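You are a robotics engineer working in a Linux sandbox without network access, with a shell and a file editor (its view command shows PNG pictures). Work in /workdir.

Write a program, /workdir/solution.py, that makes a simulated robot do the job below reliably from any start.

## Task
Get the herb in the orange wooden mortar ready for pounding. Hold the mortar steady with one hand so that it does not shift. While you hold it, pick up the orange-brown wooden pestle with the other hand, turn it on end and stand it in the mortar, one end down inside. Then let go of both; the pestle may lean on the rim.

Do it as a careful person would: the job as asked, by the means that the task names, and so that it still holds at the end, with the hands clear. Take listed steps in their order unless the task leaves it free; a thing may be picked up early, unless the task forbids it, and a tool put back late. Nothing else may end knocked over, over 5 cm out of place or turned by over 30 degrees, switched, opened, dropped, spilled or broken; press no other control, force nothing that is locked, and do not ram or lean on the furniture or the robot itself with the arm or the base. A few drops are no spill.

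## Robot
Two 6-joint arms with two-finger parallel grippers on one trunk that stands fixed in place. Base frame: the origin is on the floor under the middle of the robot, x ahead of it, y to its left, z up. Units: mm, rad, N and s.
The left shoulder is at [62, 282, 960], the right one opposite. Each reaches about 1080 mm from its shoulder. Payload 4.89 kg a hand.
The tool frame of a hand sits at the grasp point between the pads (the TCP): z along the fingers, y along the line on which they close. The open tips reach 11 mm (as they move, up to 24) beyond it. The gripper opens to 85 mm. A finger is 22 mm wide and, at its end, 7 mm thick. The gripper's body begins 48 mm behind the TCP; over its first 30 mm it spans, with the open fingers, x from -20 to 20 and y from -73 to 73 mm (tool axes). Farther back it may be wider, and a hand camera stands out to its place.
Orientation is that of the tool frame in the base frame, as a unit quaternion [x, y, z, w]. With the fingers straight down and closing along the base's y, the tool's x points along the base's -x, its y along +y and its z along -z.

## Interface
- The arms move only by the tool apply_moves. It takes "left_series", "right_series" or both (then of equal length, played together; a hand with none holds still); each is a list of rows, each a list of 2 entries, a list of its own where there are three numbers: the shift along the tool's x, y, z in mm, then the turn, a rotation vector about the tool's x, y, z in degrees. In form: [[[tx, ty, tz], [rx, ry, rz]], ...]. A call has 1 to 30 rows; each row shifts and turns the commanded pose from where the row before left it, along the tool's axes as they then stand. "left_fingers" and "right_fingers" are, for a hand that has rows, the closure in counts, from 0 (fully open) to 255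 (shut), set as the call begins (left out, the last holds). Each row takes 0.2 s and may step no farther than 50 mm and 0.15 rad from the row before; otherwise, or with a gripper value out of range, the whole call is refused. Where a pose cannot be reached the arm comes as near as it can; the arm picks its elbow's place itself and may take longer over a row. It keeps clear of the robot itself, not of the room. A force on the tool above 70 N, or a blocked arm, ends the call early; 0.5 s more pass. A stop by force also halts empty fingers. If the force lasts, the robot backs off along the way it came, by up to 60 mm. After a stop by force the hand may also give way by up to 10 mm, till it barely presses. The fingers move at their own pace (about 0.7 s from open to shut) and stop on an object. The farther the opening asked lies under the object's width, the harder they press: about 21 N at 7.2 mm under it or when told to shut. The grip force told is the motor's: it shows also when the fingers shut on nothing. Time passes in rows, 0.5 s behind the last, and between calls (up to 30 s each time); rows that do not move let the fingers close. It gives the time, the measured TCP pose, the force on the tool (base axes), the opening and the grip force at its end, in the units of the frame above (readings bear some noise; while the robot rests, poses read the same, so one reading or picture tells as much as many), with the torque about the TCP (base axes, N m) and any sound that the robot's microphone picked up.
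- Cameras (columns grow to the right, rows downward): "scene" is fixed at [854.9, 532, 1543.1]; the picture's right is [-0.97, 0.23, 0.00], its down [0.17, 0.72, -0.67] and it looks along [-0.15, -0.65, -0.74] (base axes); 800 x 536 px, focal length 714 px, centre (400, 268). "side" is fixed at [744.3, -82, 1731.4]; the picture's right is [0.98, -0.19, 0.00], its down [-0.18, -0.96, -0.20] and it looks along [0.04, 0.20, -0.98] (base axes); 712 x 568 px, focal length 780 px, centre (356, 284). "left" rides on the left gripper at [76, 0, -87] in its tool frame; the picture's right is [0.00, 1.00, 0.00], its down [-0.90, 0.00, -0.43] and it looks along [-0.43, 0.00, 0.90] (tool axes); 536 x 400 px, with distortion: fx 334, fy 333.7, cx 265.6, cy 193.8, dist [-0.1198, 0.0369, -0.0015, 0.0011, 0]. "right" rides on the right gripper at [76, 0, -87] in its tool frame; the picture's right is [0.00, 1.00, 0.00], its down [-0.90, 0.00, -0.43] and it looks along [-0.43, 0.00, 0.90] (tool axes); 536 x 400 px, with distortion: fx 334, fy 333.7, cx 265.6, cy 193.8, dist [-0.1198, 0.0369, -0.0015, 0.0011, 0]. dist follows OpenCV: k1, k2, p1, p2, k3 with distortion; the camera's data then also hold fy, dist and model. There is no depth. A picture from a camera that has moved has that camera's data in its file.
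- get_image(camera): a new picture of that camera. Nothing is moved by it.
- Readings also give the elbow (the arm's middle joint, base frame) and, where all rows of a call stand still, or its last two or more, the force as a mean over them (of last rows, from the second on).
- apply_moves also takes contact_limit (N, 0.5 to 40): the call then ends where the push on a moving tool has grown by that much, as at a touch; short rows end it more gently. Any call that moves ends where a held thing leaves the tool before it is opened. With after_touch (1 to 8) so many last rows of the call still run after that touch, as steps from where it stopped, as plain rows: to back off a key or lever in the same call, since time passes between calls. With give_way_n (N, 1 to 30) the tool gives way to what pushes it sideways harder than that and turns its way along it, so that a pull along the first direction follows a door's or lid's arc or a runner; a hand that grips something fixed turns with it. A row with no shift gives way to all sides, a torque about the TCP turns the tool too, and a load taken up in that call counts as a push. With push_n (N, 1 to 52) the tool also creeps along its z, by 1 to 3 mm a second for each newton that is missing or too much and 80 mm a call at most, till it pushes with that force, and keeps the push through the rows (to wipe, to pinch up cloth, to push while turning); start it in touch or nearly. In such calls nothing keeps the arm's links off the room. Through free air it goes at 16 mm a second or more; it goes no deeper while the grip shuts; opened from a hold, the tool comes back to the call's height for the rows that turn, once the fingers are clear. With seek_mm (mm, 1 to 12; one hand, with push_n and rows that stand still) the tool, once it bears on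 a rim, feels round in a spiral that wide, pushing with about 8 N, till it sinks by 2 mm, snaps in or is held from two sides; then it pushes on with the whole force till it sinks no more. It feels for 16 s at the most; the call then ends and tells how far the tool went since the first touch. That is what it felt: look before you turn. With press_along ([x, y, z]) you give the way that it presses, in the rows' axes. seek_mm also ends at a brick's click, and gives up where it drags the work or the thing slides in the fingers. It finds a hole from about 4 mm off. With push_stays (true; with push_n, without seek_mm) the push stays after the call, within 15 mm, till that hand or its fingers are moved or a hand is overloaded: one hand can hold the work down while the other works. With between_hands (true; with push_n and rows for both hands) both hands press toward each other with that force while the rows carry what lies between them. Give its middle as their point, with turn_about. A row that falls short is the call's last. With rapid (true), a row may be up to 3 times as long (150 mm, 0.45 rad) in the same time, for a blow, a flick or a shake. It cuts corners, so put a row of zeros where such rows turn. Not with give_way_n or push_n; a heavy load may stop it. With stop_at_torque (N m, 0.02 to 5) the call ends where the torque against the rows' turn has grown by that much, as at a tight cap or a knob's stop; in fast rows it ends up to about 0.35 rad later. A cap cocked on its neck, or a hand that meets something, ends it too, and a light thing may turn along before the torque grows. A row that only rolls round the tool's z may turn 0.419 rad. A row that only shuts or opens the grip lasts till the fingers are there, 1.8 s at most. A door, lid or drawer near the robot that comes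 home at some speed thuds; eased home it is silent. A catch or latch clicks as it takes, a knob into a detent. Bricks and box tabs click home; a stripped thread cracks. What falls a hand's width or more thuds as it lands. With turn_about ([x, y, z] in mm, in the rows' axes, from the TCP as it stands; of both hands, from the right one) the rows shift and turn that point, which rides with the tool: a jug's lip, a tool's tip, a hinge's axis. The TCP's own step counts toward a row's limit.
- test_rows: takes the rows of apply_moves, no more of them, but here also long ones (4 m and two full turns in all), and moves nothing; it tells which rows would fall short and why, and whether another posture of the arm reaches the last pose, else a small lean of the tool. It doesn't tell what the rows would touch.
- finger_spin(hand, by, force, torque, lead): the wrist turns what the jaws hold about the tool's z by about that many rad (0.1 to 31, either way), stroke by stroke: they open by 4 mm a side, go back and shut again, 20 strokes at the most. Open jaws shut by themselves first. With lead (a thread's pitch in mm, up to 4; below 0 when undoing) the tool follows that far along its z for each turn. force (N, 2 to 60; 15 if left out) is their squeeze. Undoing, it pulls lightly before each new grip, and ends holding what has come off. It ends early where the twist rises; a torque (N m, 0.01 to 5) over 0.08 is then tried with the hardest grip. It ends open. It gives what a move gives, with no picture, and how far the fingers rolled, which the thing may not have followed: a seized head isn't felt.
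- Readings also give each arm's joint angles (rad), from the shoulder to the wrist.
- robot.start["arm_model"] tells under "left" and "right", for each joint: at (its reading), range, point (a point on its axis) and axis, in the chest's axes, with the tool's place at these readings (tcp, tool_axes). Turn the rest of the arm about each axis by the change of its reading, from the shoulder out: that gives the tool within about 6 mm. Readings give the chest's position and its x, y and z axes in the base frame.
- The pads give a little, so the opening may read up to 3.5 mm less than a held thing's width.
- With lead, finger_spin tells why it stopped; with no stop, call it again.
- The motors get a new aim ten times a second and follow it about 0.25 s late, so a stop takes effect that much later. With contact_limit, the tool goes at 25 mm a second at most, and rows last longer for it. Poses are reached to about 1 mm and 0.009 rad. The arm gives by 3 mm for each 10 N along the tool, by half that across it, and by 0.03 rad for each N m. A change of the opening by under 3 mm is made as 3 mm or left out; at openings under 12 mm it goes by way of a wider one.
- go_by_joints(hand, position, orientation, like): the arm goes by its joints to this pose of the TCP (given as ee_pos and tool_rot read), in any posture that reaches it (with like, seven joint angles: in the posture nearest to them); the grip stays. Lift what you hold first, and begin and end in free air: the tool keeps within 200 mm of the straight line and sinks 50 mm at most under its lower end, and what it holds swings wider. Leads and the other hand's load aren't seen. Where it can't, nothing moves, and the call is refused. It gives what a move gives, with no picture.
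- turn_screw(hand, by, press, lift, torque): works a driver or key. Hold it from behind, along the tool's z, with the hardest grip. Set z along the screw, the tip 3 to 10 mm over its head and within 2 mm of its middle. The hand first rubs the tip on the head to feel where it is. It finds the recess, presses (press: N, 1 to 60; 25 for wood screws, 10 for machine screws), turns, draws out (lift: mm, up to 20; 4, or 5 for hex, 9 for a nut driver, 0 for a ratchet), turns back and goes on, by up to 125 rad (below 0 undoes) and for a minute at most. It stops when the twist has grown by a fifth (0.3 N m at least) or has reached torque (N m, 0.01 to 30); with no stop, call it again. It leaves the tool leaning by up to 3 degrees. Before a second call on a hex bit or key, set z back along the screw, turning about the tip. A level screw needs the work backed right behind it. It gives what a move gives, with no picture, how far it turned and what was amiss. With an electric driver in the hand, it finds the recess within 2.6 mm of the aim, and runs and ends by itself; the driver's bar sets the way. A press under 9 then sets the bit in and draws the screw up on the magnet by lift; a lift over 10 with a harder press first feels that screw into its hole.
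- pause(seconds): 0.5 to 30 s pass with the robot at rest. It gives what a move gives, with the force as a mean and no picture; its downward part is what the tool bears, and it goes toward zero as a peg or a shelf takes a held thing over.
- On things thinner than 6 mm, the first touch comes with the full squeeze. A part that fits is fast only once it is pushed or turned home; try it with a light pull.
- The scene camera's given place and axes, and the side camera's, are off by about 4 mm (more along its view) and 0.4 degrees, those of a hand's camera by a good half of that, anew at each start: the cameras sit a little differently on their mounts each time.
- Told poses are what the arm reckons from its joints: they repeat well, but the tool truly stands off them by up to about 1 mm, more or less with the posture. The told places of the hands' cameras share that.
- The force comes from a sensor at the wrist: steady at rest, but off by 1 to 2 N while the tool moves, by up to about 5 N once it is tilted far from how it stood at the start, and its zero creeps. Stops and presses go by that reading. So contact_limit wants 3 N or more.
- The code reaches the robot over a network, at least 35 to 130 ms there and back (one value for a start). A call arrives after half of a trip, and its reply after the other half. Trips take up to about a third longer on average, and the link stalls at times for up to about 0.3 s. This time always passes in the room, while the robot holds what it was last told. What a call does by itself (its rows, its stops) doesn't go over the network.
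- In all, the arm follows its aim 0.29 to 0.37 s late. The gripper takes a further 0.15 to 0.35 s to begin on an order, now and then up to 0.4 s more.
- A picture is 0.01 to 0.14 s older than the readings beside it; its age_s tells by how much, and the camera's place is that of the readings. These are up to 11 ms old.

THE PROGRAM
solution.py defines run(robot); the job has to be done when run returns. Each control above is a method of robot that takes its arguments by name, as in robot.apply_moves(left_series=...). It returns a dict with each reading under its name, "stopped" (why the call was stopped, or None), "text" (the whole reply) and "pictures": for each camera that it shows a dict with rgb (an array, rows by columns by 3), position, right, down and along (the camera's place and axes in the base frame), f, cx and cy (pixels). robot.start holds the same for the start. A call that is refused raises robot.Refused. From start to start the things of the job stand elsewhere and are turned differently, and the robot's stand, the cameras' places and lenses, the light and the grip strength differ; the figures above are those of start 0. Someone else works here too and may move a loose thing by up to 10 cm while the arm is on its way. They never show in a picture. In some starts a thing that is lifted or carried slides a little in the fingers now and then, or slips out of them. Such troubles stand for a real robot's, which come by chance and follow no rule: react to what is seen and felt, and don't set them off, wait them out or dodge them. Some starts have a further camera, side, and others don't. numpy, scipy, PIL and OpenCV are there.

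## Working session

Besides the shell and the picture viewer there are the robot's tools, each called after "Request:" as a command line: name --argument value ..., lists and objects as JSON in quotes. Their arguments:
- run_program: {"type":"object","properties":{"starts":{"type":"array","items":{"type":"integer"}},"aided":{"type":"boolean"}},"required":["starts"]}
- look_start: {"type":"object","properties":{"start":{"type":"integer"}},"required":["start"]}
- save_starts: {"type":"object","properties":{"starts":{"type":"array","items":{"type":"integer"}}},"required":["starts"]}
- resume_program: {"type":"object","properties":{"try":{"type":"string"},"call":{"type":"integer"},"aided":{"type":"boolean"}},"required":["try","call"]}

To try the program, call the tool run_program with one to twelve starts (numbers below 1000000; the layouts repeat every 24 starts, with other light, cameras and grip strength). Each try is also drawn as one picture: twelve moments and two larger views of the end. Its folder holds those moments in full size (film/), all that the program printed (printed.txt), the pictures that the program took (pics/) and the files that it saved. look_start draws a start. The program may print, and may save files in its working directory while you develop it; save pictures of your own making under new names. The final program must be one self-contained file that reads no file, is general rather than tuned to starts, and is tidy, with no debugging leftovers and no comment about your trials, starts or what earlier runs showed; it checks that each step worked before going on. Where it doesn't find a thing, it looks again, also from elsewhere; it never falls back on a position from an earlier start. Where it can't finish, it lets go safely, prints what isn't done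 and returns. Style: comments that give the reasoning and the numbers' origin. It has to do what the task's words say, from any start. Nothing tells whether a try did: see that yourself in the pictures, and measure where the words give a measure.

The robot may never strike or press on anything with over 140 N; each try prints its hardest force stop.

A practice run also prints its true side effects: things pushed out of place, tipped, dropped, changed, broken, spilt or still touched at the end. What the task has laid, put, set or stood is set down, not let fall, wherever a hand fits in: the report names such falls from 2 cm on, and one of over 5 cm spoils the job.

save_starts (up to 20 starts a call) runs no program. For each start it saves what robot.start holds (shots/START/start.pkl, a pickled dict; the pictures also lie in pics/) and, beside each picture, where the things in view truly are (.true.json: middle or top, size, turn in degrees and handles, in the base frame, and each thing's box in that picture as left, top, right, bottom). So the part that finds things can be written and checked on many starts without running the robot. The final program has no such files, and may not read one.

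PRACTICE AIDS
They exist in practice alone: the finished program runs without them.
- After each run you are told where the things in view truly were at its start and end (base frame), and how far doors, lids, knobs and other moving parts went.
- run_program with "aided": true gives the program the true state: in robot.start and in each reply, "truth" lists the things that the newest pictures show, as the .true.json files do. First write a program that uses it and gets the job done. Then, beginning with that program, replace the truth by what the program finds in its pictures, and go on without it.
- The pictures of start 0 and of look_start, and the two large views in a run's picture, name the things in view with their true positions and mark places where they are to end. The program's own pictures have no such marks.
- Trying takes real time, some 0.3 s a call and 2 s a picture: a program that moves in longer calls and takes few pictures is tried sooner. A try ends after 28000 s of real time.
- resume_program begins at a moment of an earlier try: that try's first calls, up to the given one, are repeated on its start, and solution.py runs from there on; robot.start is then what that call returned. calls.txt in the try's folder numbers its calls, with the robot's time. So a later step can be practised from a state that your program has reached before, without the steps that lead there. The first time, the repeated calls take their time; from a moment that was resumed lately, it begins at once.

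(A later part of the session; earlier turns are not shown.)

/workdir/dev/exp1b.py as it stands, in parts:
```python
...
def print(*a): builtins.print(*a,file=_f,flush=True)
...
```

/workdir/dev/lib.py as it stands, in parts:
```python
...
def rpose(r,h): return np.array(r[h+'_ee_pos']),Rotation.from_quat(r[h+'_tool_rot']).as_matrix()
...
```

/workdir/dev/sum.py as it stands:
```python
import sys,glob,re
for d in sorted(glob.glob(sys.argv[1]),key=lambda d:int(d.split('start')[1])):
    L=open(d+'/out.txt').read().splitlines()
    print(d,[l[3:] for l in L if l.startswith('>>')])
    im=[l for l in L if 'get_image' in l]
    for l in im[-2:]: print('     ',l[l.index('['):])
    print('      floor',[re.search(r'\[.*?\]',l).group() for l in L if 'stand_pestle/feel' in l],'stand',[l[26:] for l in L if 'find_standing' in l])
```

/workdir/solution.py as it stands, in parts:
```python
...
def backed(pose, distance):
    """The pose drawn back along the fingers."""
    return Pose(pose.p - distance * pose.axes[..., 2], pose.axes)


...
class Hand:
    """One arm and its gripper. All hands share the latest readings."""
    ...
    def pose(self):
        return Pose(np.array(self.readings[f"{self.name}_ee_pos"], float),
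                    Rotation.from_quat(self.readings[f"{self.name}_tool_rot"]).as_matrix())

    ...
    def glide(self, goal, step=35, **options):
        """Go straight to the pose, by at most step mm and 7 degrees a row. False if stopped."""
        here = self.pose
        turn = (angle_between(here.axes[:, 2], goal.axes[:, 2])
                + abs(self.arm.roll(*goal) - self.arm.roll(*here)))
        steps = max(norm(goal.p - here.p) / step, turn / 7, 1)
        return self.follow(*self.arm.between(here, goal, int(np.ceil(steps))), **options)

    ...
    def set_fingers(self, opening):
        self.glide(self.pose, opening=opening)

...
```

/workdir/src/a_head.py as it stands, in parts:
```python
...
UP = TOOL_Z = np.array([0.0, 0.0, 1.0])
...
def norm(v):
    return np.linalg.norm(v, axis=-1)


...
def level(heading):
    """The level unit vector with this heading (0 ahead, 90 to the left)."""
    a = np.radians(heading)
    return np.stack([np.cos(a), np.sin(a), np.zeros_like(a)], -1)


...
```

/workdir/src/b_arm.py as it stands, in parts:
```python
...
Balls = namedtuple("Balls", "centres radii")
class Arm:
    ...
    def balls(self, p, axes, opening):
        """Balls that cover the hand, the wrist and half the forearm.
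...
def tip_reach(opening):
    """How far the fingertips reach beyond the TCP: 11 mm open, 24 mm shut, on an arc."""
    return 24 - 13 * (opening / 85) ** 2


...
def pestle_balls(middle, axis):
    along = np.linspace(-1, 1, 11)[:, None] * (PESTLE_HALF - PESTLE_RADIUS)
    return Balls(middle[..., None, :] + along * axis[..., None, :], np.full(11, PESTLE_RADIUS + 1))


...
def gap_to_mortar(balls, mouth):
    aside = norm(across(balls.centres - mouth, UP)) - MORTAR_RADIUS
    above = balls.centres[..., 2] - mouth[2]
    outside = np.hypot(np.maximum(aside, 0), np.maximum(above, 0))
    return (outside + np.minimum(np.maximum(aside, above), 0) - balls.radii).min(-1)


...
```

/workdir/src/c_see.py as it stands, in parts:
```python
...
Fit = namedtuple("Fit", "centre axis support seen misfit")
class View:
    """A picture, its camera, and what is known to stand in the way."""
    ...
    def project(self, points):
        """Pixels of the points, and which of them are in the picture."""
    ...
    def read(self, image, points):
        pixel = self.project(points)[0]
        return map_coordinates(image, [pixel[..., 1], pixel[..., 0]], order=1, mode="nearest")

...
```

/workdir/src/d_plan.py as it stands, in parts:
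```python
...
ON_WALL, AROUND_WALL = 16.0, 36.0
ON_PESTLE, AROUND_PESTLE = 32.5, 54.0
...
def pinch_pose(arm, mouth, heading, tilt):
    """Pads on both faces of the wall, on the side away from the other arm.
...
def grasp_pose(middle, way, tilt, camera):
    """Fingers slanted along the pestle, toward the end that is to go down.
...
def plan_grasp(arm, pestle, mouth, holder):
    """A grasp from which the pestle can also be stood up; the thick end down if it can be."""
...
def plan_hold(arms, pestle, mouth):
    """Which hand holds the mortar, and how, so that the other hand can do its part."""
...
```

```bash
cd /workdir; python - <<'E'
import pickle
for s in (52,48,50,46):
    L=pickle.load(open(f'runs/010_start{s}/log.pkl','rb'))
    print(s,[ (i,r['left_opening'],r['left_grip_force']) for i,r in enumerate(L) if 'left_opening' in r and r['left_grip_force']>3][:14])
L=pickle.load(open('runs/010_start52/log.pkl','rb'))
for i in (17,18,30,31,44): print(i,L[i]['text'][:900],'\n')
E
ls runs/010_start52; cat runs/010_start52/printed.txt; python dev/sum.py 'runs/010_start4[678]'
```

```text
52 [(17, 32.5, 28.9), (18, 0.0, 22.6), (19, 0.0, 22.7), (20, 0.0, 23.2), (29, 32.5, 29.1), (31, 0.0, 23.6), (32, 0.0, 23.2), (33, 0.0, 24.1), (42, 32.8, 29.0), (43, 32.8, 28.5), (44, 0.0, 22.1), (45, 0.0, 22.2), (59, 32.5, 27.8), (60, 32.5, 28.9)]
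48 [(16, 32.5, 33.1), (18, 0.0, 27.6), (19, 0.0, 27.2), (28, 32.9, 33.7), (29, 32.9, 33.6), (30, 32.9, 33.8), (31, 32.9, 34.4), (32, 32.9, 33.2), (34, 32.9, 33.4), (36, 32.5, 34.0), (37, 32.5, 33.4), (38, 32.5, 33.8), (39, 32.5, 33.3)]
50 [(16, 32.4, 27.6), (17, 32.4, 27.6), (18, 0.0, 21.4), (19, 0.0, 21.5), (20, 0.0, 21.7), (29, 32.8, 27.5), (30, 32.8, 27.0), (31, 32.4, 27.9), (32, 32.4, 27.9), (33, 32.4, 27.8), (35, 32.4, 27.7), (37, 32.4, 27.6), (39, 32.4, 27.9), (40, 32.4, 27.8)]
46 [(16, 32.5, 29.4), (17, 32.5, 29.4), (18, 32.5, 29.8), (19, 32.5, 29.6), (20, 32.5, 29.6), (22, 32.5, 30.0), (24, 32.5, 30.1), (25, 32.5, 29.9), (26, 32.5, 29.8), (27, 32.5, 30.3)]
17 time_s: 37.1
left_ee_pos: [871.6, 64.3, 779.0]
left_tool_rot: [0.93, 0.131, 0.339, -0.048]
left_wrist_force: [1.4, -0.8, -2.5]
left_mean force: [1.34, -0.54, -2.07]
left_wrist_torque: [0.15, -0.04, 0.09]
left_opening: 32.5
left_grip_force: 28.9
left_joint angles: [0.368, 1.086, 0.0, 1.176, 2.85, 1.97, -2.615]
left_elbow: [408.1, 278.2, 1158.0]
right_ee_pos: [916.2, -173.4, 860.2]
right_tool_rot: [-0.225, 0.885, 0.118, 0.391]
right_wrist_force: [1.4, 2.4, 0.5]
right_mean force: [1.63, 2.46, 0.58]
right_wrist_torque: [-0.03, 0.23, -0.09]
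right_opening: 16.3
right_grip_force: 29.2
right_joint angles: [0.028, 0.934, 0.0, 1.367, 3.072, 1.196, -0.316]
right_elbow: [401.1, -403.1, 1213.0]
left joints allow a turn about the tool's z of: [0.349, -5.585]
chest position: [0.1, 0.2, 960.0]
chest axes: [[1.0, 0.0, 0.0], [0.0, 1.0, 0.0], [0.0, 0.0, 1.0]] 

18 time_s: 38.7
left_ee_pos: [871.5, 64.7, 828.3]
left_tool_rot: [0.93, 0.132, 0.339, -0.049]
left_wrist_force: [1.4, -1.0, -2.0]
left_wrist_torque: [0.16, -0.02, 0.12]
left_opening: 0.0
left_grip_force: 22.6
left_joint angles: [0.368, 1.009, 0.0, 1.185, 2.782, 1.97, -2.615]
left_elbow: [392.9, 284.1, 1187.0]
right_ee_pos: [916.2, -173.4, 860.2]
right_tool_rot: [-0.225, 0.885, 0.118, 0.391]
right_wrist_force: [1.6, 2.4, 0.5]
right_wrist_torque: [-0.05, 0.27, -0.08]
right_opening: 16.3
right_grip_force: 28.7
right_joint angles: [0.028, 0.934, 0.0, 1.367, 3.072, 1.196, -0.316]
right_elbow: [401.1, -403.1, 1213.0]
left joints allow a turn about the tool's z of: [0.349, -5.585]
chest position: [0.1, 0.2, 960.0]
chest axes: [[1.0, 0.0, 0.0], [0.0, 1.0, 0.0], [0.0, 0.0, 1.0]]
stopped in row 4 (left hand): the held thing left the tool; the commanded pose is now the measured one 

30 time_s: 61.6
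left_ee_pos: [863.9, 62.8, 829.3]
left_tool_rot: [0.93, 0.133, 0.339, -0.047]
left_wrist_force: [0.7, -0.2, -2.0]
left_wrist_torque: [0.09, -0.07, 0.04]
left_opening: 30.8
left_grip_force: 1.9
left_joint angles: [0.374, 0.995, 0.0, 1.211, 2.794, 1.972, -2.608]
left_elbow: [389.0, 283.2, 1192.1]
right_ee_pos: [916.2, -173.5, 860.2]
right_tool_rot: [-0.224, 0.885, 0.119, 0.39]
right_wrist_force: [2.3, 2.3, -0.1]
right_wrist_torque: [-0.1, 0.24, -0.08]
right_opening: 16.3
right_grip_force: 29.0
right_joint angles: [0.028, 0.934, 0.0, 1.365, 3.068, 1.194, -0.314]
right_elbow: [400.9, -404.2, 1213.0]
left joints allow a turn about the tool's z of: [0.349, -5.585]
chest position: [0.1, 0.2, 960.0]
chest axes: [[1.0, 0.0, 0.0], [0.0, 1.0, 0.0], [0.0, 0.0, 1.0]] 

31 time_s: 62.4
left_ee_pos: [863.6, 62.7, 836.9]
left_tool_rot: [0.93, 0.133, 0.339, -0.048]
left_wrist_force: [1.2, -0.4, -2.1]
left_wrist_torque: [0.1, -0.05, 0.07]
left_opening: 0.0
left_grip_force: 23.6
left_joint angles: [0.374, 0.983, 0.0, 1.211, 2.782, 1.972, -2.608]
left_elbow: [386.8, 283.9, 1196.0]
right_ee_pos: [916.2, -173.5, 860.2]
right_tool_rot: [-0.224, 0.885, 0.119, 0.39]
right_wrist_force: [1.5, 2.4, 0.3]
right_wrist_torque: [-0.14, 0.23, -0.14]
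right_opening: 16.3
right_grip_force: 28.3
right_joint angles: [0.028, 0.934, 0.0, 1.365, 3.067, 1.194, -0.314]
right_elbow: [400.9, -404.2, 1213.0]
left joints allow a turn about the tool's z of: [0.349, -5.585]
chest position: [0.1, 0.2, 960.0]
chest axes: [[1.0, 0.0, 0.0], [0.0, 1.0, 0.0], [0.0, 0.0, 1.0]]
stopped in row 1 (left hand): the held thing left the tool; the commanded pose is now the measured one 

44 time_s: 88.7
left_ee_pos: [855.3, 58.2, 974.7]
left_tool_rot: [0.931, 0.122, 0.341, -0.046]
left_wrist_force: [1.0, -0.4, -1.9]
left_wrist_torque: [0.1, -0.05, 0.07]
left_opening: 0.0
left_grip_force: 22.1
left_joint angles: [0.38, 0.798, 0.0, 1.175, 2.566, 1.97, -2.623]
left_elbow: [339.9, 299.9, 1256.9]
right_ee_pos: [916.2, -173.5, 860.2]
right_tool_rot: [-0.223, 0.886, 0.121, 0.388]
right_wrist_force: [1.9, 2.7, 0.3]
right_wrist_torque: [-0.04, 0.32, -0.05]
right_opening: 16.3
right_grip_force: 28.3
right_joint angles: [0.026, 0.932, 0.0, 1.365, 3.063, 1.192, -0.312]
right_elbow: [400.9, -404.2, 1213.0]
left joints allow a turn about the tool's z of: [0.349, -5.585]
chest position: [0.1, 0.2, 960.0]
chest axes: [[1.0, 0.0, 0.0], [0.0, 1.0, 0.0], [0.0, 0.0, 1.0]]
stopped in row 5 (left hand): the held thing left the tool; the commanded pose is now the measured one 

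calls.txt
film
film.png
log.pkl
out.txt
pics
printed.txt
solution.py
Setback: the left hand was stopped in row 4 (left hand): the held thing left the tool; the commanded pose is now the measured one.
Setback: the left hand was stopped in row 1 (left hand): the held thing left the tool; the commanded pose is now the measured one.
Setback: the left hand was stopped in row 5 (left hand): the held thing left the tool; the commanded pose is now the measured one.
Setback: the pestle is not where it was.
Done: the pestle stands in the mortar and both hands are clear.
runs/010_start46 ['The pestle has slid by 14 mm in the fingers.', 'Done: the pestle stands in the mortar and both hands are clear.']
      [('wooden mortar', [945.0, -124.0, 805.0], -90.0, 0), ('wooden pestle', [934.0, -92.0, 870.0], -74.0, 109)]
      [('wooden mortar', [945.0, -124.0, 805.0], -90.0, 0), ('wooden pestle', [934.0, -92.0, 870.0], -74.0, 109)]
      floor ['[930.2, -84.6, 912.2]'] stand ['[[933.3, -93.75, 872.42], [0.11, -0.38, -0.92], 0.93, 0.39, 0.37]', '[[935.52, -87.64, 869.92], [0.12, -0.3, -0.95], 0.97, 0.48, 0.37]']
runs/010_start47 ['The pestle has slid by 18 mm in the fingers.', 'Done: the pestle stands in the mortar and both hands are clear.']
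      [('wooden mortar', [945.0, -124.0, 805.0], -89.0, 0), ('wooden pestle', [939.0, -90.0, 871.0], -83.0, 107)]
      [('wooden mortar', [945.0, -124.0, 805.0], -89.0, 0), ('wooden pestle', [939.0, -90.0, 871.0], -83.0, 107)]
      floor ['[933.7, -81.9, 912.5]'] stand ['[[946.95, -104.05, 875.42], [0.11, -0.43, -0.9], 0.9, 0.4, 0.42]', '[[940.33, -86.36, 869.66], [0.11, -0.22, -0.97], 1.0, 0.48, 0.45]']
runs/010_start48 ['Setback: the left hand was stopped in row 4 (left hand): the held thing left the tool; the commanded pose is now the measured one.', 'Done: the pestle stands in the mortar and both hands are clear.']
      [('wooden mortar', [896.0, -75.0, 805.0], -90.0, 0), ('wooden pestle', [891.0, -49.0, 858.0], -94.0, 112)]
      [('wooden mortar', [896.0, -75.0, 805.0], -90.0, 0), ('wooden pestle', [891.0, -49.0, 858.0], -94.0, 112)]
      floor ['[897.2, -40.3, 917.7]'] stand ['[[891.48, -48.85, 864.58], [-0.02, -0.66, -0.75], 0.95, 0.29, 0.41]', '[[894.29, -43.29, 857.11], [0.03, -0.53, -0.84], 0.96, 0.4, 0.44]']
```

```bash
cd /workdir; cat runs/010_start48/out.txt | cut -c1-200 | sed -n '20,200p'
```

```text
14 pick_pestle/feel left 16 t 32.7 [875.1, 114.4, 772.6] F [-0.6, 1.7, 2.2] [-0.2, -0.5, -0.9] o 54.2 16.1 stopped in row 16 (left hand): the force on the tool changed by as much as was asked; the  []
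15 pick_pestle/move left 1 t 33.6 [874.4, 115.3, 778.3] F [-0.6, 1.4, 0.4] [-0.7, -0.6, -1.0] o 54.2 16.1  []
16 pick_pestle/set_fingers left 1 t 35.5 [874.5, 115.3, 778.7] F [-0.4, 1.1, 0.8] [-0.7, -0.4, -1.1] o 32.5 16.1  []
     as_held [[86.39, 0.0, 85.94], [-0.77, -0.0, -0.64]]
17 pick_pestle/move left 4 t 37.2 [873.9, 115.3, 828.9] F [-0.4, 1.3, 0.6] [-0.3, -0.8, -1.0] o 21.7 16.1 stopped in row 4 (left hand): the held thing left the tool; the commanded pose is now the  []
>> Setback: the left hand was stopped in row 4 (left hand): the held thing left the tool; the commanded pose is now the measured one.
18 do/draw_back left 5 t 38.9 [830.6, 103.0, 882.4] F [-1.0, 1.4, 0.5] [-0.1, -0.7, -1.1] o 0.0 16.1  []
19 do/draw_back left 3 t 40.2 [830.7, 102.9, 982.0] F [-0.9, 1.4, 0.5] [0.0, -1.0, -1.0] o 0.0 16.1  []
20 travel/move left 2 t 42.1 [874.6, 114.8, 981.5] F [-0.9, 1.1, 0.7] [-0.4, -0.8, -0.7] o 53.5 16.1  []
21 ease/move left 17 t 46.2 [874.5, 114.9, 899.6] F [-0.9, 1.5, 1.7] [-0.1, -1.1, -0.7] o 53.5 16.1  []
22 get_image {'camera': 'left'} [('wooden mortar', [896.0, -75.0, 805.0], -90.0, 0), ('wooden pestle', [904.0, 118.0, 767.0], 15.0, 35)]
     find_lying_pestle [[903.58, 116.66, 771.47], [0.97, 0.25, -0.0], 1.0, 1.0, 0.22]
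23 ease/move left 15 t 50.4 [864.4, 106.5, 827.1] F [-0.7, 1.7, 1.1] [-0.5, -0.9, -0.6] o 53.5 16.1  []
24 get_image {'camera': 'left'} [('wooden mortar', [896.0, -75.0, 805.0], -90.0, 0), ('wooden pestle', [904.0, 118.0, 767.0], 15.0, 35)]
     find_lying_pestle [[904.28, 116.99, 770.69], [0.97, 0.25, 0.0], 0.98, 0.95, 0.38]
25 ease/move left 8 t 53.2 [865.7, 106.6, 787.6] F [-0.8, 1.1, 1.5] [-0.6, -1.2, -0.5] o 53.5 16.1  []
26 pick_pestle/feel left 16 t 56.9 [866.0, 106.7, 772.8] F [-1.0, 1.9, 1.7] [-0.4, -0.8, -1.0] o 53.5 16.1 stopped in row 16 (left hand): the force on the tool changed by as much as was asked; the  []
27 pick_pestle/move left 1 t 57.8 [865.7, 106.9, 778.6] F [-0.6, 1.4, 0.7] [-1.1, -0.7, -1.2] o 53.5 16.1  []
28 pick_pestle/set_fingers left 1 t 60.0 [865.7, 106.9, 778.8] F [-0.2, 1.4, 1.2] [-0.7, -0.9, -1.1] o 32.9 16.1  []
     as_held [[86.69, 0.0, 85.63], [-0.77, -0.0, -0.63]]
29 pick_pestle/move left 4 t 61.5 [865.9, 107.2, 828.7] F [-0.7, 1.4, -0.8] [-0.4, -0.7, -0.8] o 32.9 16.1  []
30 travel/move left 6 t 63.5 [865.0, 105.9, 1033.1] F [-0.3, 1.3, -0.6] [-0.3, -1.1, -0.7] o 32.9 16.1  []
31 travel/move left 2 t 64.7 [910.8, 123.8, 1034.1] F [-1.6, 1.4, -0.5] [-1.0, -1.2, -0.8] o 32.9 16.1  []
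32 turn_on_end/move left 23 t 70.0 [911.0, 123.7, 1033.9] F [-0.8, -0.6, 0.3] [-0.7, -0.7, -0.5] o 32.9 16.1  []
33 get_image {'camera': 'left'} [('wooden mortar', [896.0, -75.0, 805.0], -90.0, 0), ('wooden pestle', [914.0, 106.0, 994.0], -98.0, 98)]
     fit_held_pestle [[914.36, 106.33, 995.44], [-0.03, -0.11, -0.99], 0.88, 0.48, 0.59]
     as_held [[86.22, 0.0, 86.7], [-0.78, -0.0, -0.62]]
34 stand_pestle/move left 7 t 72.8 [898.3, -33.2, 1032.9] F [-0.7, -0.6, 0.6] [-0.8, 0.5, -0.2] o 32.9 16.1  []
35 get_image {'camera': 'left'} [('wooden mortar', [896.0, -75.0, 806.0], -90.0, 0), ('wooden pestle', [901.0, -51.0, 992.0], -100.0, 98)]
     fit_held_pestle [[901.23, -50.15, 994.49], [-0.03, -0.09, -1.0], 0.94, 0.58, 0.48]
     as_held [[86.74, 0.0, 85.75], [-0.79, -0.0, -0.62]]
36 do/stand_pestle left 21 t 78.3 [897.7, -38.6, 931.0] F [-0.8, -0.7, 0.9] [-0.6, -0.3, -0.2] o 32.5 16.1  []
37 stand_pestle/feel left 28 t 81.8 [897.2, -40.3, 917.7] F [-0.4, -0.3, 3.0] [-0.7, 0.2, -0.4] o 32.5 16.1 stopped in row 14 (left hand): the force on the tool changed by as much as was asked; the  [
38 do/stand_pestle left 1 t 82.7 [896.6, -39.6, 918.4] F [-0.7, -0.8, 1.1] [-1.1, -0.2, -0.3] o 32.5 16.1  []
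39 run/do left 12 t 85.8 [899.9, -24.6, 915.2] F [-0.9, -1.0, 1.0] [-1.2, -0.2, 0.2] o 32.5 16.1  []
40 stand_pestle/set_fingers left 1 t 87.8 [899.9, -24.6, 915.2] F [-0.8, -0.9, 2.0] [-0.8, -0.1, -0.5] o 38.8 16.1  []
41 stand_pestle/set_fingers left 1 t 89.1 [899.8, -24.6, 915.2] F [-0.9, -1.1, 2.0] [-0.9, 0.0, -0.4] o 53.5 16.1  []
42 do/draw_back left 5 t 90.8 [883.9, 35.6, 948.0] F [-0.9, -1.1, 1.9] [-1.1, -1.0, -0.3] o 53.5 16.1  []
43 do/draw_back left 1 t 91.7 [884.1, 35.3, 964.5] F [-0.8, -1.0, 1.2] [-0.7, 0.1, -0.5] o 53.5 16.1  []
44 get_image {'camera': 'left'} [('wooden mortar', [896.0, -75.0, 805.0], -90.0, 0), ('wooden pestle', [891.0, -49.0, 858.0], -94.0, 112)]
     find_standing_pestle [[891.48, -48.85, 864.58], [-0.02, -0.66, -0.75], 0.95, 0.29, 0.41]
45 let_go/set_fingers right 1 t 94.1 [919.5, -121.5, 862.8] F [-0.5, -1.1, 1.2] [-0.9, 0.0, -0.6] o 53.5 34.3  []
46 let_go/draw_back left 5 t 95.8 [866.9, 94.8, 996.9] F [-0.9, -1.3, 1.6] [-0.9, -0.1, -0.6] o 53.5 34.3  []
47 let_go/draw_back left 1 t 96.7 [867.5, 95.0, 997.9] F [-1.2, -1.3, 1.8] [-1.0, -0.2, -0.2] o 53.5 34.3  []
48 run/let_go left 2 t 97.9 [853.5, 146.1, 1025.3] F [-0.7, -0.8, 1.8] [-0.2, 0.8, -1.4] o 53.5 34.3  []
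49 let_go/draw_back right 5 t 99.6 [877.0, -151.1, 909.8] F [-0.9, -1.0, 1.6] [-0.5, 0.3, -1.5] o 53.5 34.3  []
50 let_go/draw_back right 3 t 100.9 [876.9, -150.9, 981.1] F [-0.7, -0.8, 1.8] [-0.2, -0.6, -1.9] o 53.5 34.3  []
51 run/let_go right 2 t 102.0 [840.0, -176.0, 1021.2] F [-1.0, -1.4, 1.7] [-0.2, -0.9, -1.9] o 53.5 34.3  []
52 get_image {'camera': 'right'} [('wooden mortar', [896.0, -75.0, 805.0], -90.0, 0), ('wooden pestle', [891.0, -49.0, 858.0], -94.0, 112)]
     find_standing_pestle [[894.29, -43.29, 857.11], [0.03, -0.53, -0.84], 0.96, 0.4, 0.44]
>> Done: the pestle stands in the mortar and both hands are clear.
```

View /workdir/runs/010_start48/film.png

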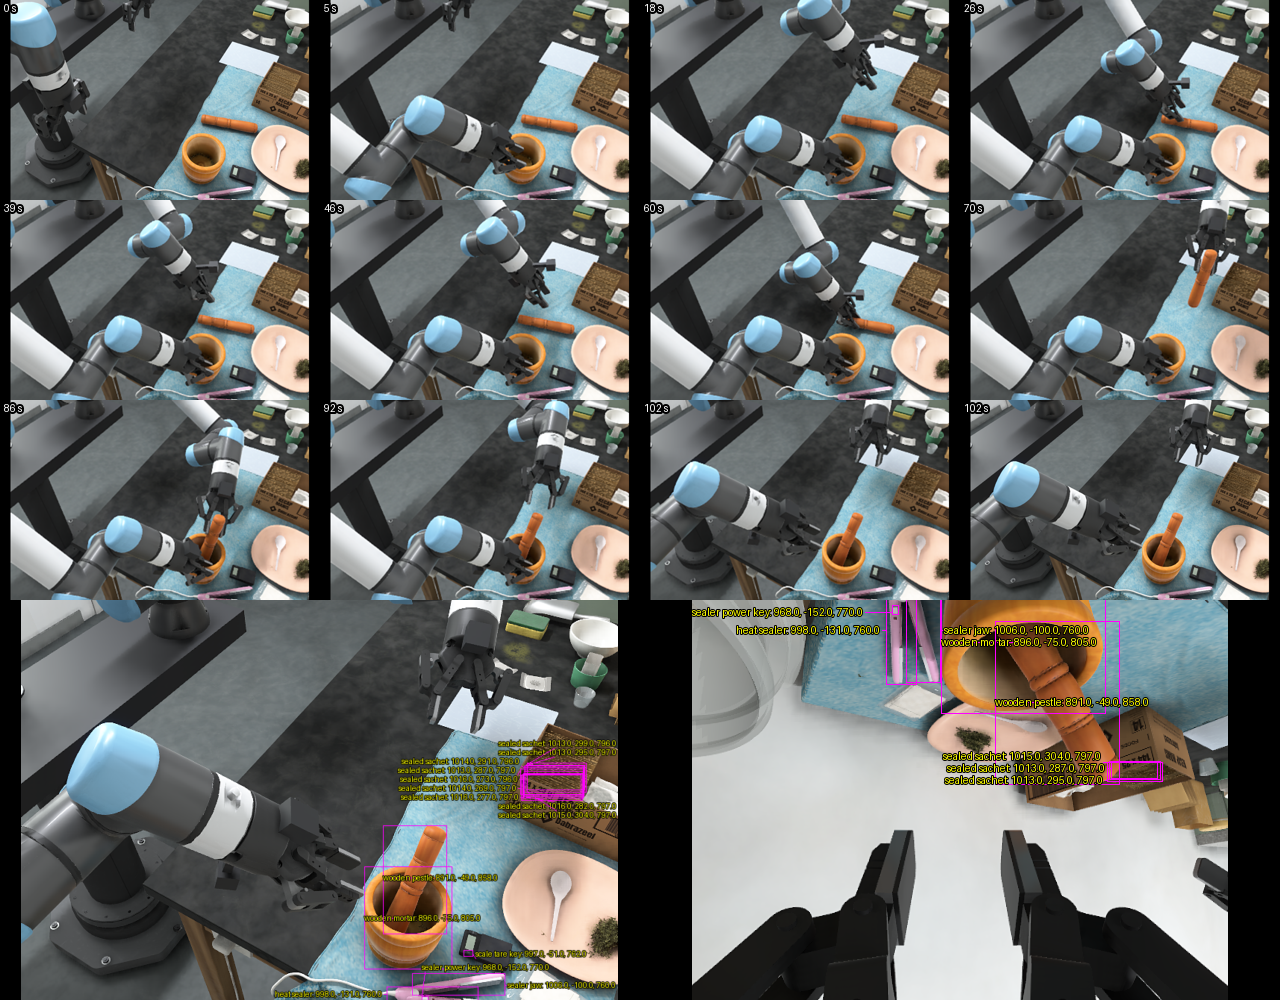

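```bash
cd /workdir; cat runs/010_start48/calls.txt | sed -n '36,46p' | cut -c1-200; cat > dev/exp_rel.py <<'E'


def run(robot):
    np.set_printoptions(precision=1, suppress=True)
    readings = dict(robot.start)
    hand = Hand(robot, readings, "left")
    def t(tag):
        r = robot.get_image(camera="scene")
        print(tag, hand.pose.p, hand.opening, readings["left_wrist_force"], [{k: v for k, v in x.items() if k in ("centre", "yaw", "tilt", "size", "axis", "axes")} for x in r["truth"] if "pestle" in x["name"]])
    t("begin")
    for o in (36, 39, 45, 54):
        hand.set_fingers(o); t(o)
    robot.pause(seconds=3); t("pause")
    for i in range(3):
        hand.glide(backed(hand.pose, 23), step=15); t("back")
    robot.pause(seconds=10); t("pause")
E
cat src/[a-e]_*.py dev/exp_rel.py > solution.py
```

```text
36 78.3 s apply_moves
37 81.8 s apply_moves
38 82.7 s apply_moves
39 85.8 s apply_moves
40 87.8 s apply_moves
41 89.1 s apply_moves
42 90.8 s apply_moves
43 91.7 s apply_moves
44 91.8 s get_image
45 94.1 s apply_moves
46 95.8 s apply_moves
```

Request:
resume_program --try "010_start48" --call 39 --aided true

```text
start 48: the program ran to its end; ended at 110 s after 19 calls; force stops 0; side effects: mortar is still touched; picture: runs/011_start48/film.png
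truly, at the start (base frame, mm): wooden mortar middle [896.0, -74.0, 805.0], turned -90.0 degrees; wooden pestle middle [913.0, 127.0, 766.0], turned 16.0 degrees; mortar top [896.0, -74.0, 776.0], turned -90.0 degrees; sealer plug middle [625.0, -179.0, 654.0], turned 0.0 degrees; sealer power key middle [968.0, -152.0, 770.0], slid to -0.0 (shut 0.0, open 2.0)
truly, at the end (base frame, mm): wooden mortar middle [896.0, -75.0, 805.0], turned -90.0 degrees; wooden pestle middle [898.0, -40.0, 870.0], turned -101.0 degrees; mortar top [896.0, -75.0, 776.0], turned -90.0 degrees; sealer power key middle [968.0, -152.0, 770.0], slid to -0.0 (shut 0.0, open 2.0); heat sealer middle [998.0, -131.0, 760.0], turned 24.0 degrees; sealer jaw middle [1006.0, -100.0, 760.0], turned to 14.7 degrees (shut 15.0, open 0.0); scale tare key middle [997.0, -51.0, 762.0], slid to -0.0 (shut 0.0, open 1.0); scale power key middle [992.0, -15.0, 762.0], slid to -0.0 (shut 0.0, open 1.0); pocket scale middle [1018.0, -30.0, 757.0], turned -83.0 degrees; filter bag pack middle [1122.0, -54.0, 754.0], turned -102.0 degrees; plastic spoon middle [1094.0, 103.0, 756.0], turned 97.0 degrees; leaf bucket middle [993.0, -390.0, 758.0], turned -90.0 degrees; sealed sachet middle [1014.0, 269.0, 797.0], turned -94.0 degrees; pink plate middle [1125.0, 100.0, 761.0], turned -97.0 degrees; sealed sachet middle [1016.0, 273.0, 796.0], turned -94.0 degrees; sealed sachet middle [1016.0, 277.0, 797.0], turned -94.0 degrees
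truly, parts that move: sealer power key slides from 0 (shut) to 2 (open) mm: -0 at the start, -0 to -0 on the way, -0 at the end; scale tare key slides from 0 (shut) to 1 (open) mm: -0 at the start, -0 to -0 on the way, -0 at the end; sealer jaw turns from 15 (shut) to 0 (open) degrees: 14.7 at the start, 14.7 to 14.7 on the way, 14.7 at the end; scale power key slides from 0 (shut) to 1 (open) mm: -0 at the start, -0 to -0 on the way, -0 at the end
begin [899.7 -24.9 915.4] 32.5 [-0.9, -1.0, 1.0] [{'centre': [901.0, -47.0, 873.0], 'size': [194.0, 35.0, 35.0], 'yaw': -105.0, 'tilt': 104}]
36 [899.7 -24.9 915.5] 35.7 [-1.1, -1.0, 1.9] [{'centre': [898.0, -40.0, 870.0], 'size': [194.0, 35.0, 35.0], 'yaw': -100.0, 'tilt': 108}]
39 [899.7 -24.9 915.4] 38.8 [-1.1, -1.2, 2.0] [{'centre': [898.0, -40.0, 870.0], 'size': [194.0, 35.0, 35.0], 'yaw': -100.0, 'tilt': 108}]
45 [899.7 -24.9 915.4] 44.8 [-0.9, -0.9, 2.2] [{'centre': [898.0, -40.0, 870.0], 'size': [194.0, 35.0, 35.0], 'yaw': -100.0, 'tilt': 108}]
54 [899.7 -24.9 915.4] 54.9 [-1.1, -1.1, 2.0] [{'centre': [898.0, -40.0, 870.0], 'size': [194.0, 35.0, 35.0], 'yaw': -100.0, 'tilt': 108}]
pause [899.7 -24.9 915.4] 54.9 [-1.1, -1.1, 2.0] [{'centre': [898.0, -40.0, 870.0], 'size': [194.0, 35.0, 35.0], 'yaw': -100.0, 'tilt': 109}]
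back [894.5  -5.2 926.1] 54.9 [-0.8, -0.8, 1.9] [{'centre': [898.0, -40.0, 870.0], 'size': [194.0, 35.0, 35.0], 'yaw': -100.0, 'tilt': 109}]
back [888.9  13.9 936.5] 54.9 [-0.7, -1.1, 1.6] [{'centre': [898.0, -40.0, 870.0], 'size': [194.0, 35.0, 35.0], 'yaw': -100.0, 'tilt': 109}]
back [883.6  33.7 947.1] 54.9 [-0.6, -1.5, 1.7] [{'centre': [898.0, -40.0, 870.0], 'size': [194.0, 35.0, 35.0], 'yaw': -100.0, 'tilt': 109}]
pause [883.6  33.7 947.1] 54.9 [-0.6, -1.5, 1.7] [{'centre': [898.0, -40.0, 870.0], 'size': [194.0, 35.0, 35.0], 'yaw': -101.0, 'tilt': 109}]
```

```bash
cd /workdir; cat dev/lib.py dev/t_plan.py dev/data.py; cat shots/0/pics/000_side.true.json | python -c "
import json,sys
d=json.load(sys.stdin)
for x in (d if isinstance(d,list) else d['things']):
    if 'sachet' not in x['name']: print({k:v for k,v in x.items() if k!='box'})"
```

```text
import sys,glob; sys.path.insert(0,'dev')
for _f in sorted(glob.glob('src/[a-e]_*.py')): exec(compile(open(_f).read(),_f,'exec'))
from data import *
import json,time
np.set_printoptions(precision=1,suppress=True,linewidth=220)
START=pickle.load(open('shots/0/start.pkl','rb')); ARMS={h:Arm(START,h) for h in HANDS}
def rpose(r,h): return np.array(r[h+'_ee_pos']),Rotation.from_quat(r[h+'_tool_rot']).as_matrix()
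def blockers(r):
    b=[ARMS[h].balls(*rpose(r,h),r[h+'_opening']) for h in HANDS]
    return Balls(*(np.concatenate(x) for x in zip(*b)))
def draw(view,fits,k=1.5):
    im=cv2.resize(np.clip(view.rgb[...,::-1],0,255).astype(np.uint8),None,fx=k,fy=k)
    for name,f in fits:
        if f is None: continue
        X,N=OUTLINES[name](f.centre,f.axis,view.eye); v=view.sees(name,X); u=view.project(X)[0]
        for q,ok in zip(u,v): cv2.circle(im,tuple(np.int32((q+.5)*k)),1,(0,255,0) if ok else (255,0,255),-1)
    return im
exec(open('dev/lib.py').read())
print({h:ARMS[h].inward for h in HANDS}, np.round(np.degrees(START['arm_model']['left']['range'])).tolist())
for M in ([896,-74],[896,-124],[946,-124]):
    mouth=np.array([*M,861.]); pe=Fit(np.array([M[0]+17,M[1]+201,766.5]),level(16.),1,1,0)
    t0=time.time(); m,pl=plan_hold(ARMS,pe,mouth); hold=ARMS[pl[0]].balls(*pinch_pose(ARMS[pl[0]],mouth,*pl[2:]),ON_WALL)
    g=plan_grasp(ARMS[pl[1]],pe,mouth,hold); pose=grasp_pose(pe.centre,g[1][0]*pe.axis,*g[1][1:]); held=as_held(pose,pe.centre,g[1][0]*pe.axis)
    s=plan_standing(ARMS[pl[1]],held,mouth,hold); print(m,pl,g,s,held,time.time()-t0)
    for rise,lean,op,back in[(120,10,32.5,0),(100,10,32.5,0),(80,10,32.5,0),(40,10,32.5,0),(0,10,32.5,0),(0,17,54,0),(0,17,54,60)]:
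        po=standing_pose(held,mouth,*s[1],rise,lean); pb=pestle_balls(po.p+rotate(po.axes,held.foot+FOOT*held.up),rotate(po.axes,held.up)); hb=ARMS['left'].balls(*backed(po,back),op); q=ARMS['left'].posture(po.p,po.axes[:,2])
        print('   ',rise,np.array([q.slack,q.squareness,ARMS['left'].roll(*po),gap(hb,hold),gap(pb,hold),gap_to_mortar(hb,mouth)]))
import pickle,glob,numpy as np
def shots(pat):
    """yield (run, tag, camera, picture, truth dict, last reading)"""
    for d in sorted(glob.glob(pat)):
        log=pickle.load(open(d+'/log.pkl','rb')); last=None; n={}
        for r in log:
            if 'left_ee_pos' in r: last=r
            for c,p in r['pictures'].items():
                n[c]=n.get(c,0)+1
                yield d,n[c]-1,c,p,{x['name']:x for x in r.get('truth',[])},last
{'name': 'wooden mortar', 'centre': [896.0, -74.0, 805.0], 'size': [123.0, 121.0, 111.0], 'yaw': -90.0, 'tilt': 0, 'foot_top_z': [750.0, 861.0]}
{'name': 'wooden pestle', 'centre': [913.0, 127.0, 766.0], 'size': [194.0, 35.0, 35.0], 'yaw': 16.0, 'tilt': 9, 'foot_top_z': [746.0, 787.0]}
{'name': 'mortar', 'top': [896.0, -74.0, 776.0], 'size': [64.0, 64.0], 'yaw': -90.0}
{'name': 'sealer plug', 'centre': [625.0, -179.0, 654.0], 'size': [34.0, 36.0, 47.0], 'yaw': 0.0, 'tilt': 90, 'foot_top_z': [636.0, 672.0]}
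{'name': 'spare plastic liner sheet', 'centre': [865.0, 521.0, 749.0], 'corners': [[975.0, 436.0, 750.0], [975.0, 606.0, 749.0], [755.0, 606.0, 749.0], [755.0, 436.0, 749.0]], 'top_z': 750.0, 'own_corners': [[755.0, 606.0, 749.0], [755.0, 436.0, 749.0], [975.0, 436.0, 750.0], [975.0, 606.0, 749.0]], 'lies_open': 1.0}
{'name': 'sealer power key', 'centre': [968.0, -152.0, 770.0], 'handles': [[968.0, -152.0, 771.0]], 'moves': 'slides', 'axis': [0.0, 0.0, -1.0], 'now': -0.0, 'shut_open': [0.0, 2.0]}
```

View /workdir/start0/pics/000_side.png

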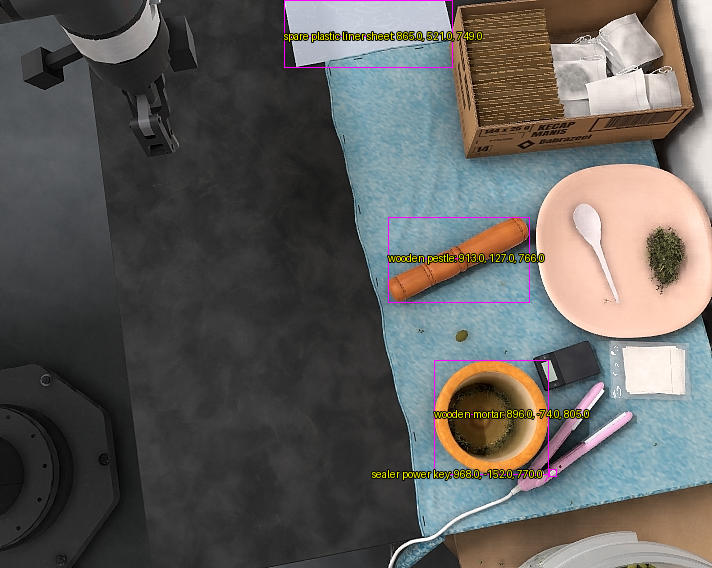

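```bash
cd /workdir; cat > dev/t_moved.py <<'E'
exec(open('dev/lib.py').read())
import sys
rng=np.random.default_rng(int(sys.argv[1]) if len(sys.argv)>1 else 0)
def box_gap(b,c,half,top,yaw=0):
    d=b.centres[...,:2]-c; R=np.array([level(yaw)[:2],level(yaw+90.)[:2]]); d=np.abs(d@R.T)-half
    d=np.concatenate([d,(b.centres[...,2:]-top)],-1)
    return (norm(np.maximum(d,0))+np.minimum(d.max(-1),0)-b.radii).min()
def cyl_gap(b,c,r,top):
    d=np.stack([norm(b.centres[...,:2]-c)-r,b.centres[...,2]-top],-1)
    return (norm(np.maximum(d,0))+np.minimum(d.max(-1),0)-b.radii).min()
def others(b,M):
    return dict(bucket=cyl_gap(b,M+[97,-316],168,890),plate=cyl_gap(b,M+[229,174],112,772),box=box_gap(b,M+[185,420],np.array([140,95]),860),
      scale=box_gap(b,M+[122,44],np.array([38,25]),765,7),sealer=box_gap(b,M+[102,-57],np.array([75,25]),772,24))
bad=0;n=0
while n<120:
    M=np.array([[896,-74],[896,-124],[946,-124.]][rng.integers(3)]); mouth=np.array([*M,861.]); pe=Fit(np.array([M[0]+17,M[1]+201,766.5]),level(16.),1,1,0)
    which=('mortar','pestle')[n%2]; d=rng.uniform(50,100)*level(rng.uniform(0,360)); turn=rng.uniform(-35,35)*rng.integers(2)
    m0,pl=plan_hold(ARMS,pe,mouth)
    if which=='mortar':
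        mouth=mouth+d; b=Balls((mouth-80*UP)[None],np.array([61.]))
    else:
        pe=pe._replace(centre=pe.centre+d,axis=level(16.+turn)); b=pestle_balls(pe.centre,pe.axis)
    side=gap_to_mortar(pestle_balls(pe.centre,pe.axis),mouth)
    if min(others(b,M).values())<5 or side<10: continue
    n+=1; t0=time.time()
    if which=='mortar': m0,pl=plan_hold(ARMS,pe,mouth)
    hold=ARMS[pl[0]].balls(*pinch_pose(ARMS[pl[0]],mouth,*pl[2:]),ON_WALL)
    m,g=plan_grasp(ARMS[pl[1]],pe,mouth,hold)
    pose=grasp_pose(pe.centre,g[0]*pe.axis,*g[1:]); hb=ARMS[pl[1]].balls(*pose,AROUND_PESTLE)
    o1,o2=others(hold,M),others(hb,M); k1,k2=min(o1,key=o1.get),min(o2,key=o2.get)
    flag=min(m,m0)<=0 or o1[k1]<0 or o2[k2]<0
    bad+=flag
    if flag or m<0.3 or g!=(1,40,1): print('!!' if flag else '  ',which,M,d[:2],'turn %.0f'%(turn if which=='pestle' else 0),'side %.0f'%side,'m %.2f %.2f'%(m0,m),pl[0],'%.0f'%pl[2],pl[3],g,k1,'%.0f'%o1[k1],k2,'%.0f'%o2[k2],'t %.1f'%(time.time()-t0))
print(bad,n)
E
time python dev/t_moved.py
```

```text
   pestle [ 896 -124] [ -6.6 -51.3] turn -23 side 71 m 0.85 1.00 right 29 48 (1, 30, -1) bucket 36 scale 112 t 0.9
!! mortar [896 -74] [-23.7  73.3] turn 0 side 33 m -1.51 -1.51 right 37 48 (1, 50, 1) bucket 81 plate 111 t 0.4
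!! mortar [ 946. -124.] [13.5 93.5] turn 0 side 23 m -0.32 -1.19 right 73 48 (1, 50, 1) bucket 42 plate 111 t 0.3
   pestle [ 946. -124.] [-27.3  45.4] turn -24 side 163 m 0.85 1.00 right 28 48 (1, 30, -1) bucket 37 box 84 t 0.3
!! mortar [ 946. -124.] [10.9 89.2] turn 0 side 27 m -0.12 -1.04 right 73 48 (1, 50, 1) bucket 43 plate 111 t 0.3
!! mortar [896 -74] [-12.3  81.7] turn 0 side 28 m -1.64 -1.64 right 37 48 (1, 50, 1) bucket 72 plate 111 t 0.4
   mortar [ 946. -124.] [-8.1 64.9] turn 0 side 45 m 0.00 0.00 right 32 48 (1, 50, 1) bucket 89 plate 111 t 3.7
!! pestle [ 946. -124.] [-45.  -66.3] turn 29 side 36 m 0.85 -1.22 right 28 48 (1, 50, 1) bucket 37 scale 105 t 0.0
   mortar [ 946. -124.] [-67.6  62. ] turn 0 side 38 m 0.65 0.65 right 34 48 (1, 10, 1) sealer 112 box 100 t 0.3
!! mortar [896 -74] [-23.2  81.9] turn 0 side 25 m -2.06 -2.06 right 38 48 (1, 10, 1) bucket 80 box 100 t 0.4
   pestle [ 896 -124] [-42.4  34.5] turn -30 side 144 m 0.85 1.00 right 29 48 (1, 30, -1) bucket 36 box 99 t 0.3
   mortar [896 -74] [13.4 76.7] turn 0 side 40 m 0.10 0.10 right 36 48 (1, 50, 1) bucket 54 plate 111 t 4.8
!! pestle [ 896 -124] [-17.8 -83.8] turn 0 side 34 m 0.85 -0.19 right 29 48 (1, 50, 1) bucket 36 scale 94 t 0.0
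   pestle [896 -74] [-51.8  79.7] turn -18 side 200 m 0.85 1.01 right 32 48 (1, 30, -1) bucket 34 box 102 t 0.4
   mortar [ 946. -124.] [-69.7  41.8] turn 0 side 58 m 0.99 0.99 right 32 48 (1, 30, 1) sealer 100 plate 113 t 0.5
!! pestle [ 946. -124.] [ -8.5 -78.8] turn 1 side 35 m 0.85 -0.53 right 28 48 (1, 50, 1) bucket 37 scale 85 t 0.0
!! mortar [ 946. -124.] [18.6 88.8] turn 0 side 29 m -0.47 -0.50 right 73 48 (1, 50, 1) bucket 41 plate 111 t 0.3
   pestle [ 946. -124.] [-19.1  67.3] turn -16 side 189 m 0.85 1.00 right 28 48 (1, 30, -1) bucket 37 box 74 t 1.0
!! mortar [896 -74] [-42.8  67.1] turn 0 side 34 m -0.87 -0.87 right 38 48 (1, 10, 1) bucket 96 box 100 t 0.4
!! mortar [ 946. -124.] [-13.   86.6] turn 0 side 23 m -0.19 -2.08 right 74 35 (1, 50, 1) scale 79 plate 111 t 0.4
   mortar [896 -74] [12.6 72.1] turn 0 side 44 m 0.43 0.43 right 36 48 (1, 50, 1) bucket 54 plate 111 t 12.5
!! mortar [896 -74] [-10.7  80.1] turn 0 side 30 m -1.42 -1.42 right 37 48 (1, 50, 1) bucket 71 plate 111 t 0.4
   mortar [ 896 -124] [ 1.1 62.9] turn 0 side 50 m 0.48 0.48 right 33 48 (1, 50, 1) bucket 78 plate 111 t 11.7
   pestle [ 946. -124.] [ -6.5 -66. ] turn 0 side 48 m 0.85 0.48 right 28 48 (1, 50, 1) bucket 37 scale 88 t 0.8
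   mortar [896 -74] [-16.9  57.4] turn 0 side 50 m 0.17 0.17 right 36 48 (1, 50, 1) bucket 77 plate 111 t 4.3
!! mortar [ 896 -124] [-1.  71.2] turn 0 side 41 m -0.13 -0.13 right 34 48 (1, 50, 1) bucket 80 plate 111 t 0.4
!! mortar [ 896 -124] [-20.9  74.6] turn 0 side 32 m -1.43 -1.43 right 34 48 (1, 50, 1) bucket 95 plate 111 t 0.4
!! pestle [ 896 -124] [-35.3 -77.8] turn 24 side 27 m 0.85 -1.80 right 29 48 (1, 50, 1) bucket 36 scale 96 t 0.0
!! mortar [ 896 -124] [-15.4  89.4] turn 0 side 20 m -2.45 -2.45 right 35 48 (1, 50, 1) bucket 90 plate 111 t 0.4
   pestle [ 946. -124.] [-39.9 -59.9] turn -34 side 48 m 0.85 1.00 right 28 48 (1, 30, -1) bucket 37 scale 146 t 0.3
16 120
real	1m36.155s
user	1m19.565s
sys	0m16.680s
```

```bash
cd /workdir; cat > dev/t_fing.py <<'E'
exec(open('dev/lib.py').read())
ims=[]
for s in (51,52):
    L=pickle.load(open(f'runs/010_start{s}/log.pkl','rb')); last=None;k=0
    for r in L:
        if 'left_ee_pos' in r: last=r
        if 'right' in r['pictures'] and k<3:
            k+=1; p=r['pictures']['right']; v=View(p,Balls(np.zeros((0,3)),np.zeros(0)))
            im=(255*(np.asarray(p['rgb'])[...,::-1]/255.)**0.6).astype(np.uint8)[180:]; im=cv2.resize(im,None,fx=1.5,fy=1.5)
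            P,A=rpose(last,'right'); o=last['right_opening']; t=tip_reach(o)
            for x in (-11,11):
              for sy in (1,-1):
                X=np.array([[x,sy*o/2,z] for z in np.linspace(t-37,t,8)]); u=v.project(P+X@A.T)[0]
                for q in u: cv2.circle(im,tuple(np.int32((q+.5-[0,180])*1.5)),1,(0,255,0) if x<0 else (0,0,255),-1)
            ims.append(im)
cv2.imwrite('pics/fing.png',np.hstack([np.vstack(ims[:3]),np.vstack(ims[3:])]))
E
python dev/t_fing.py
```

```text
(no output)
```

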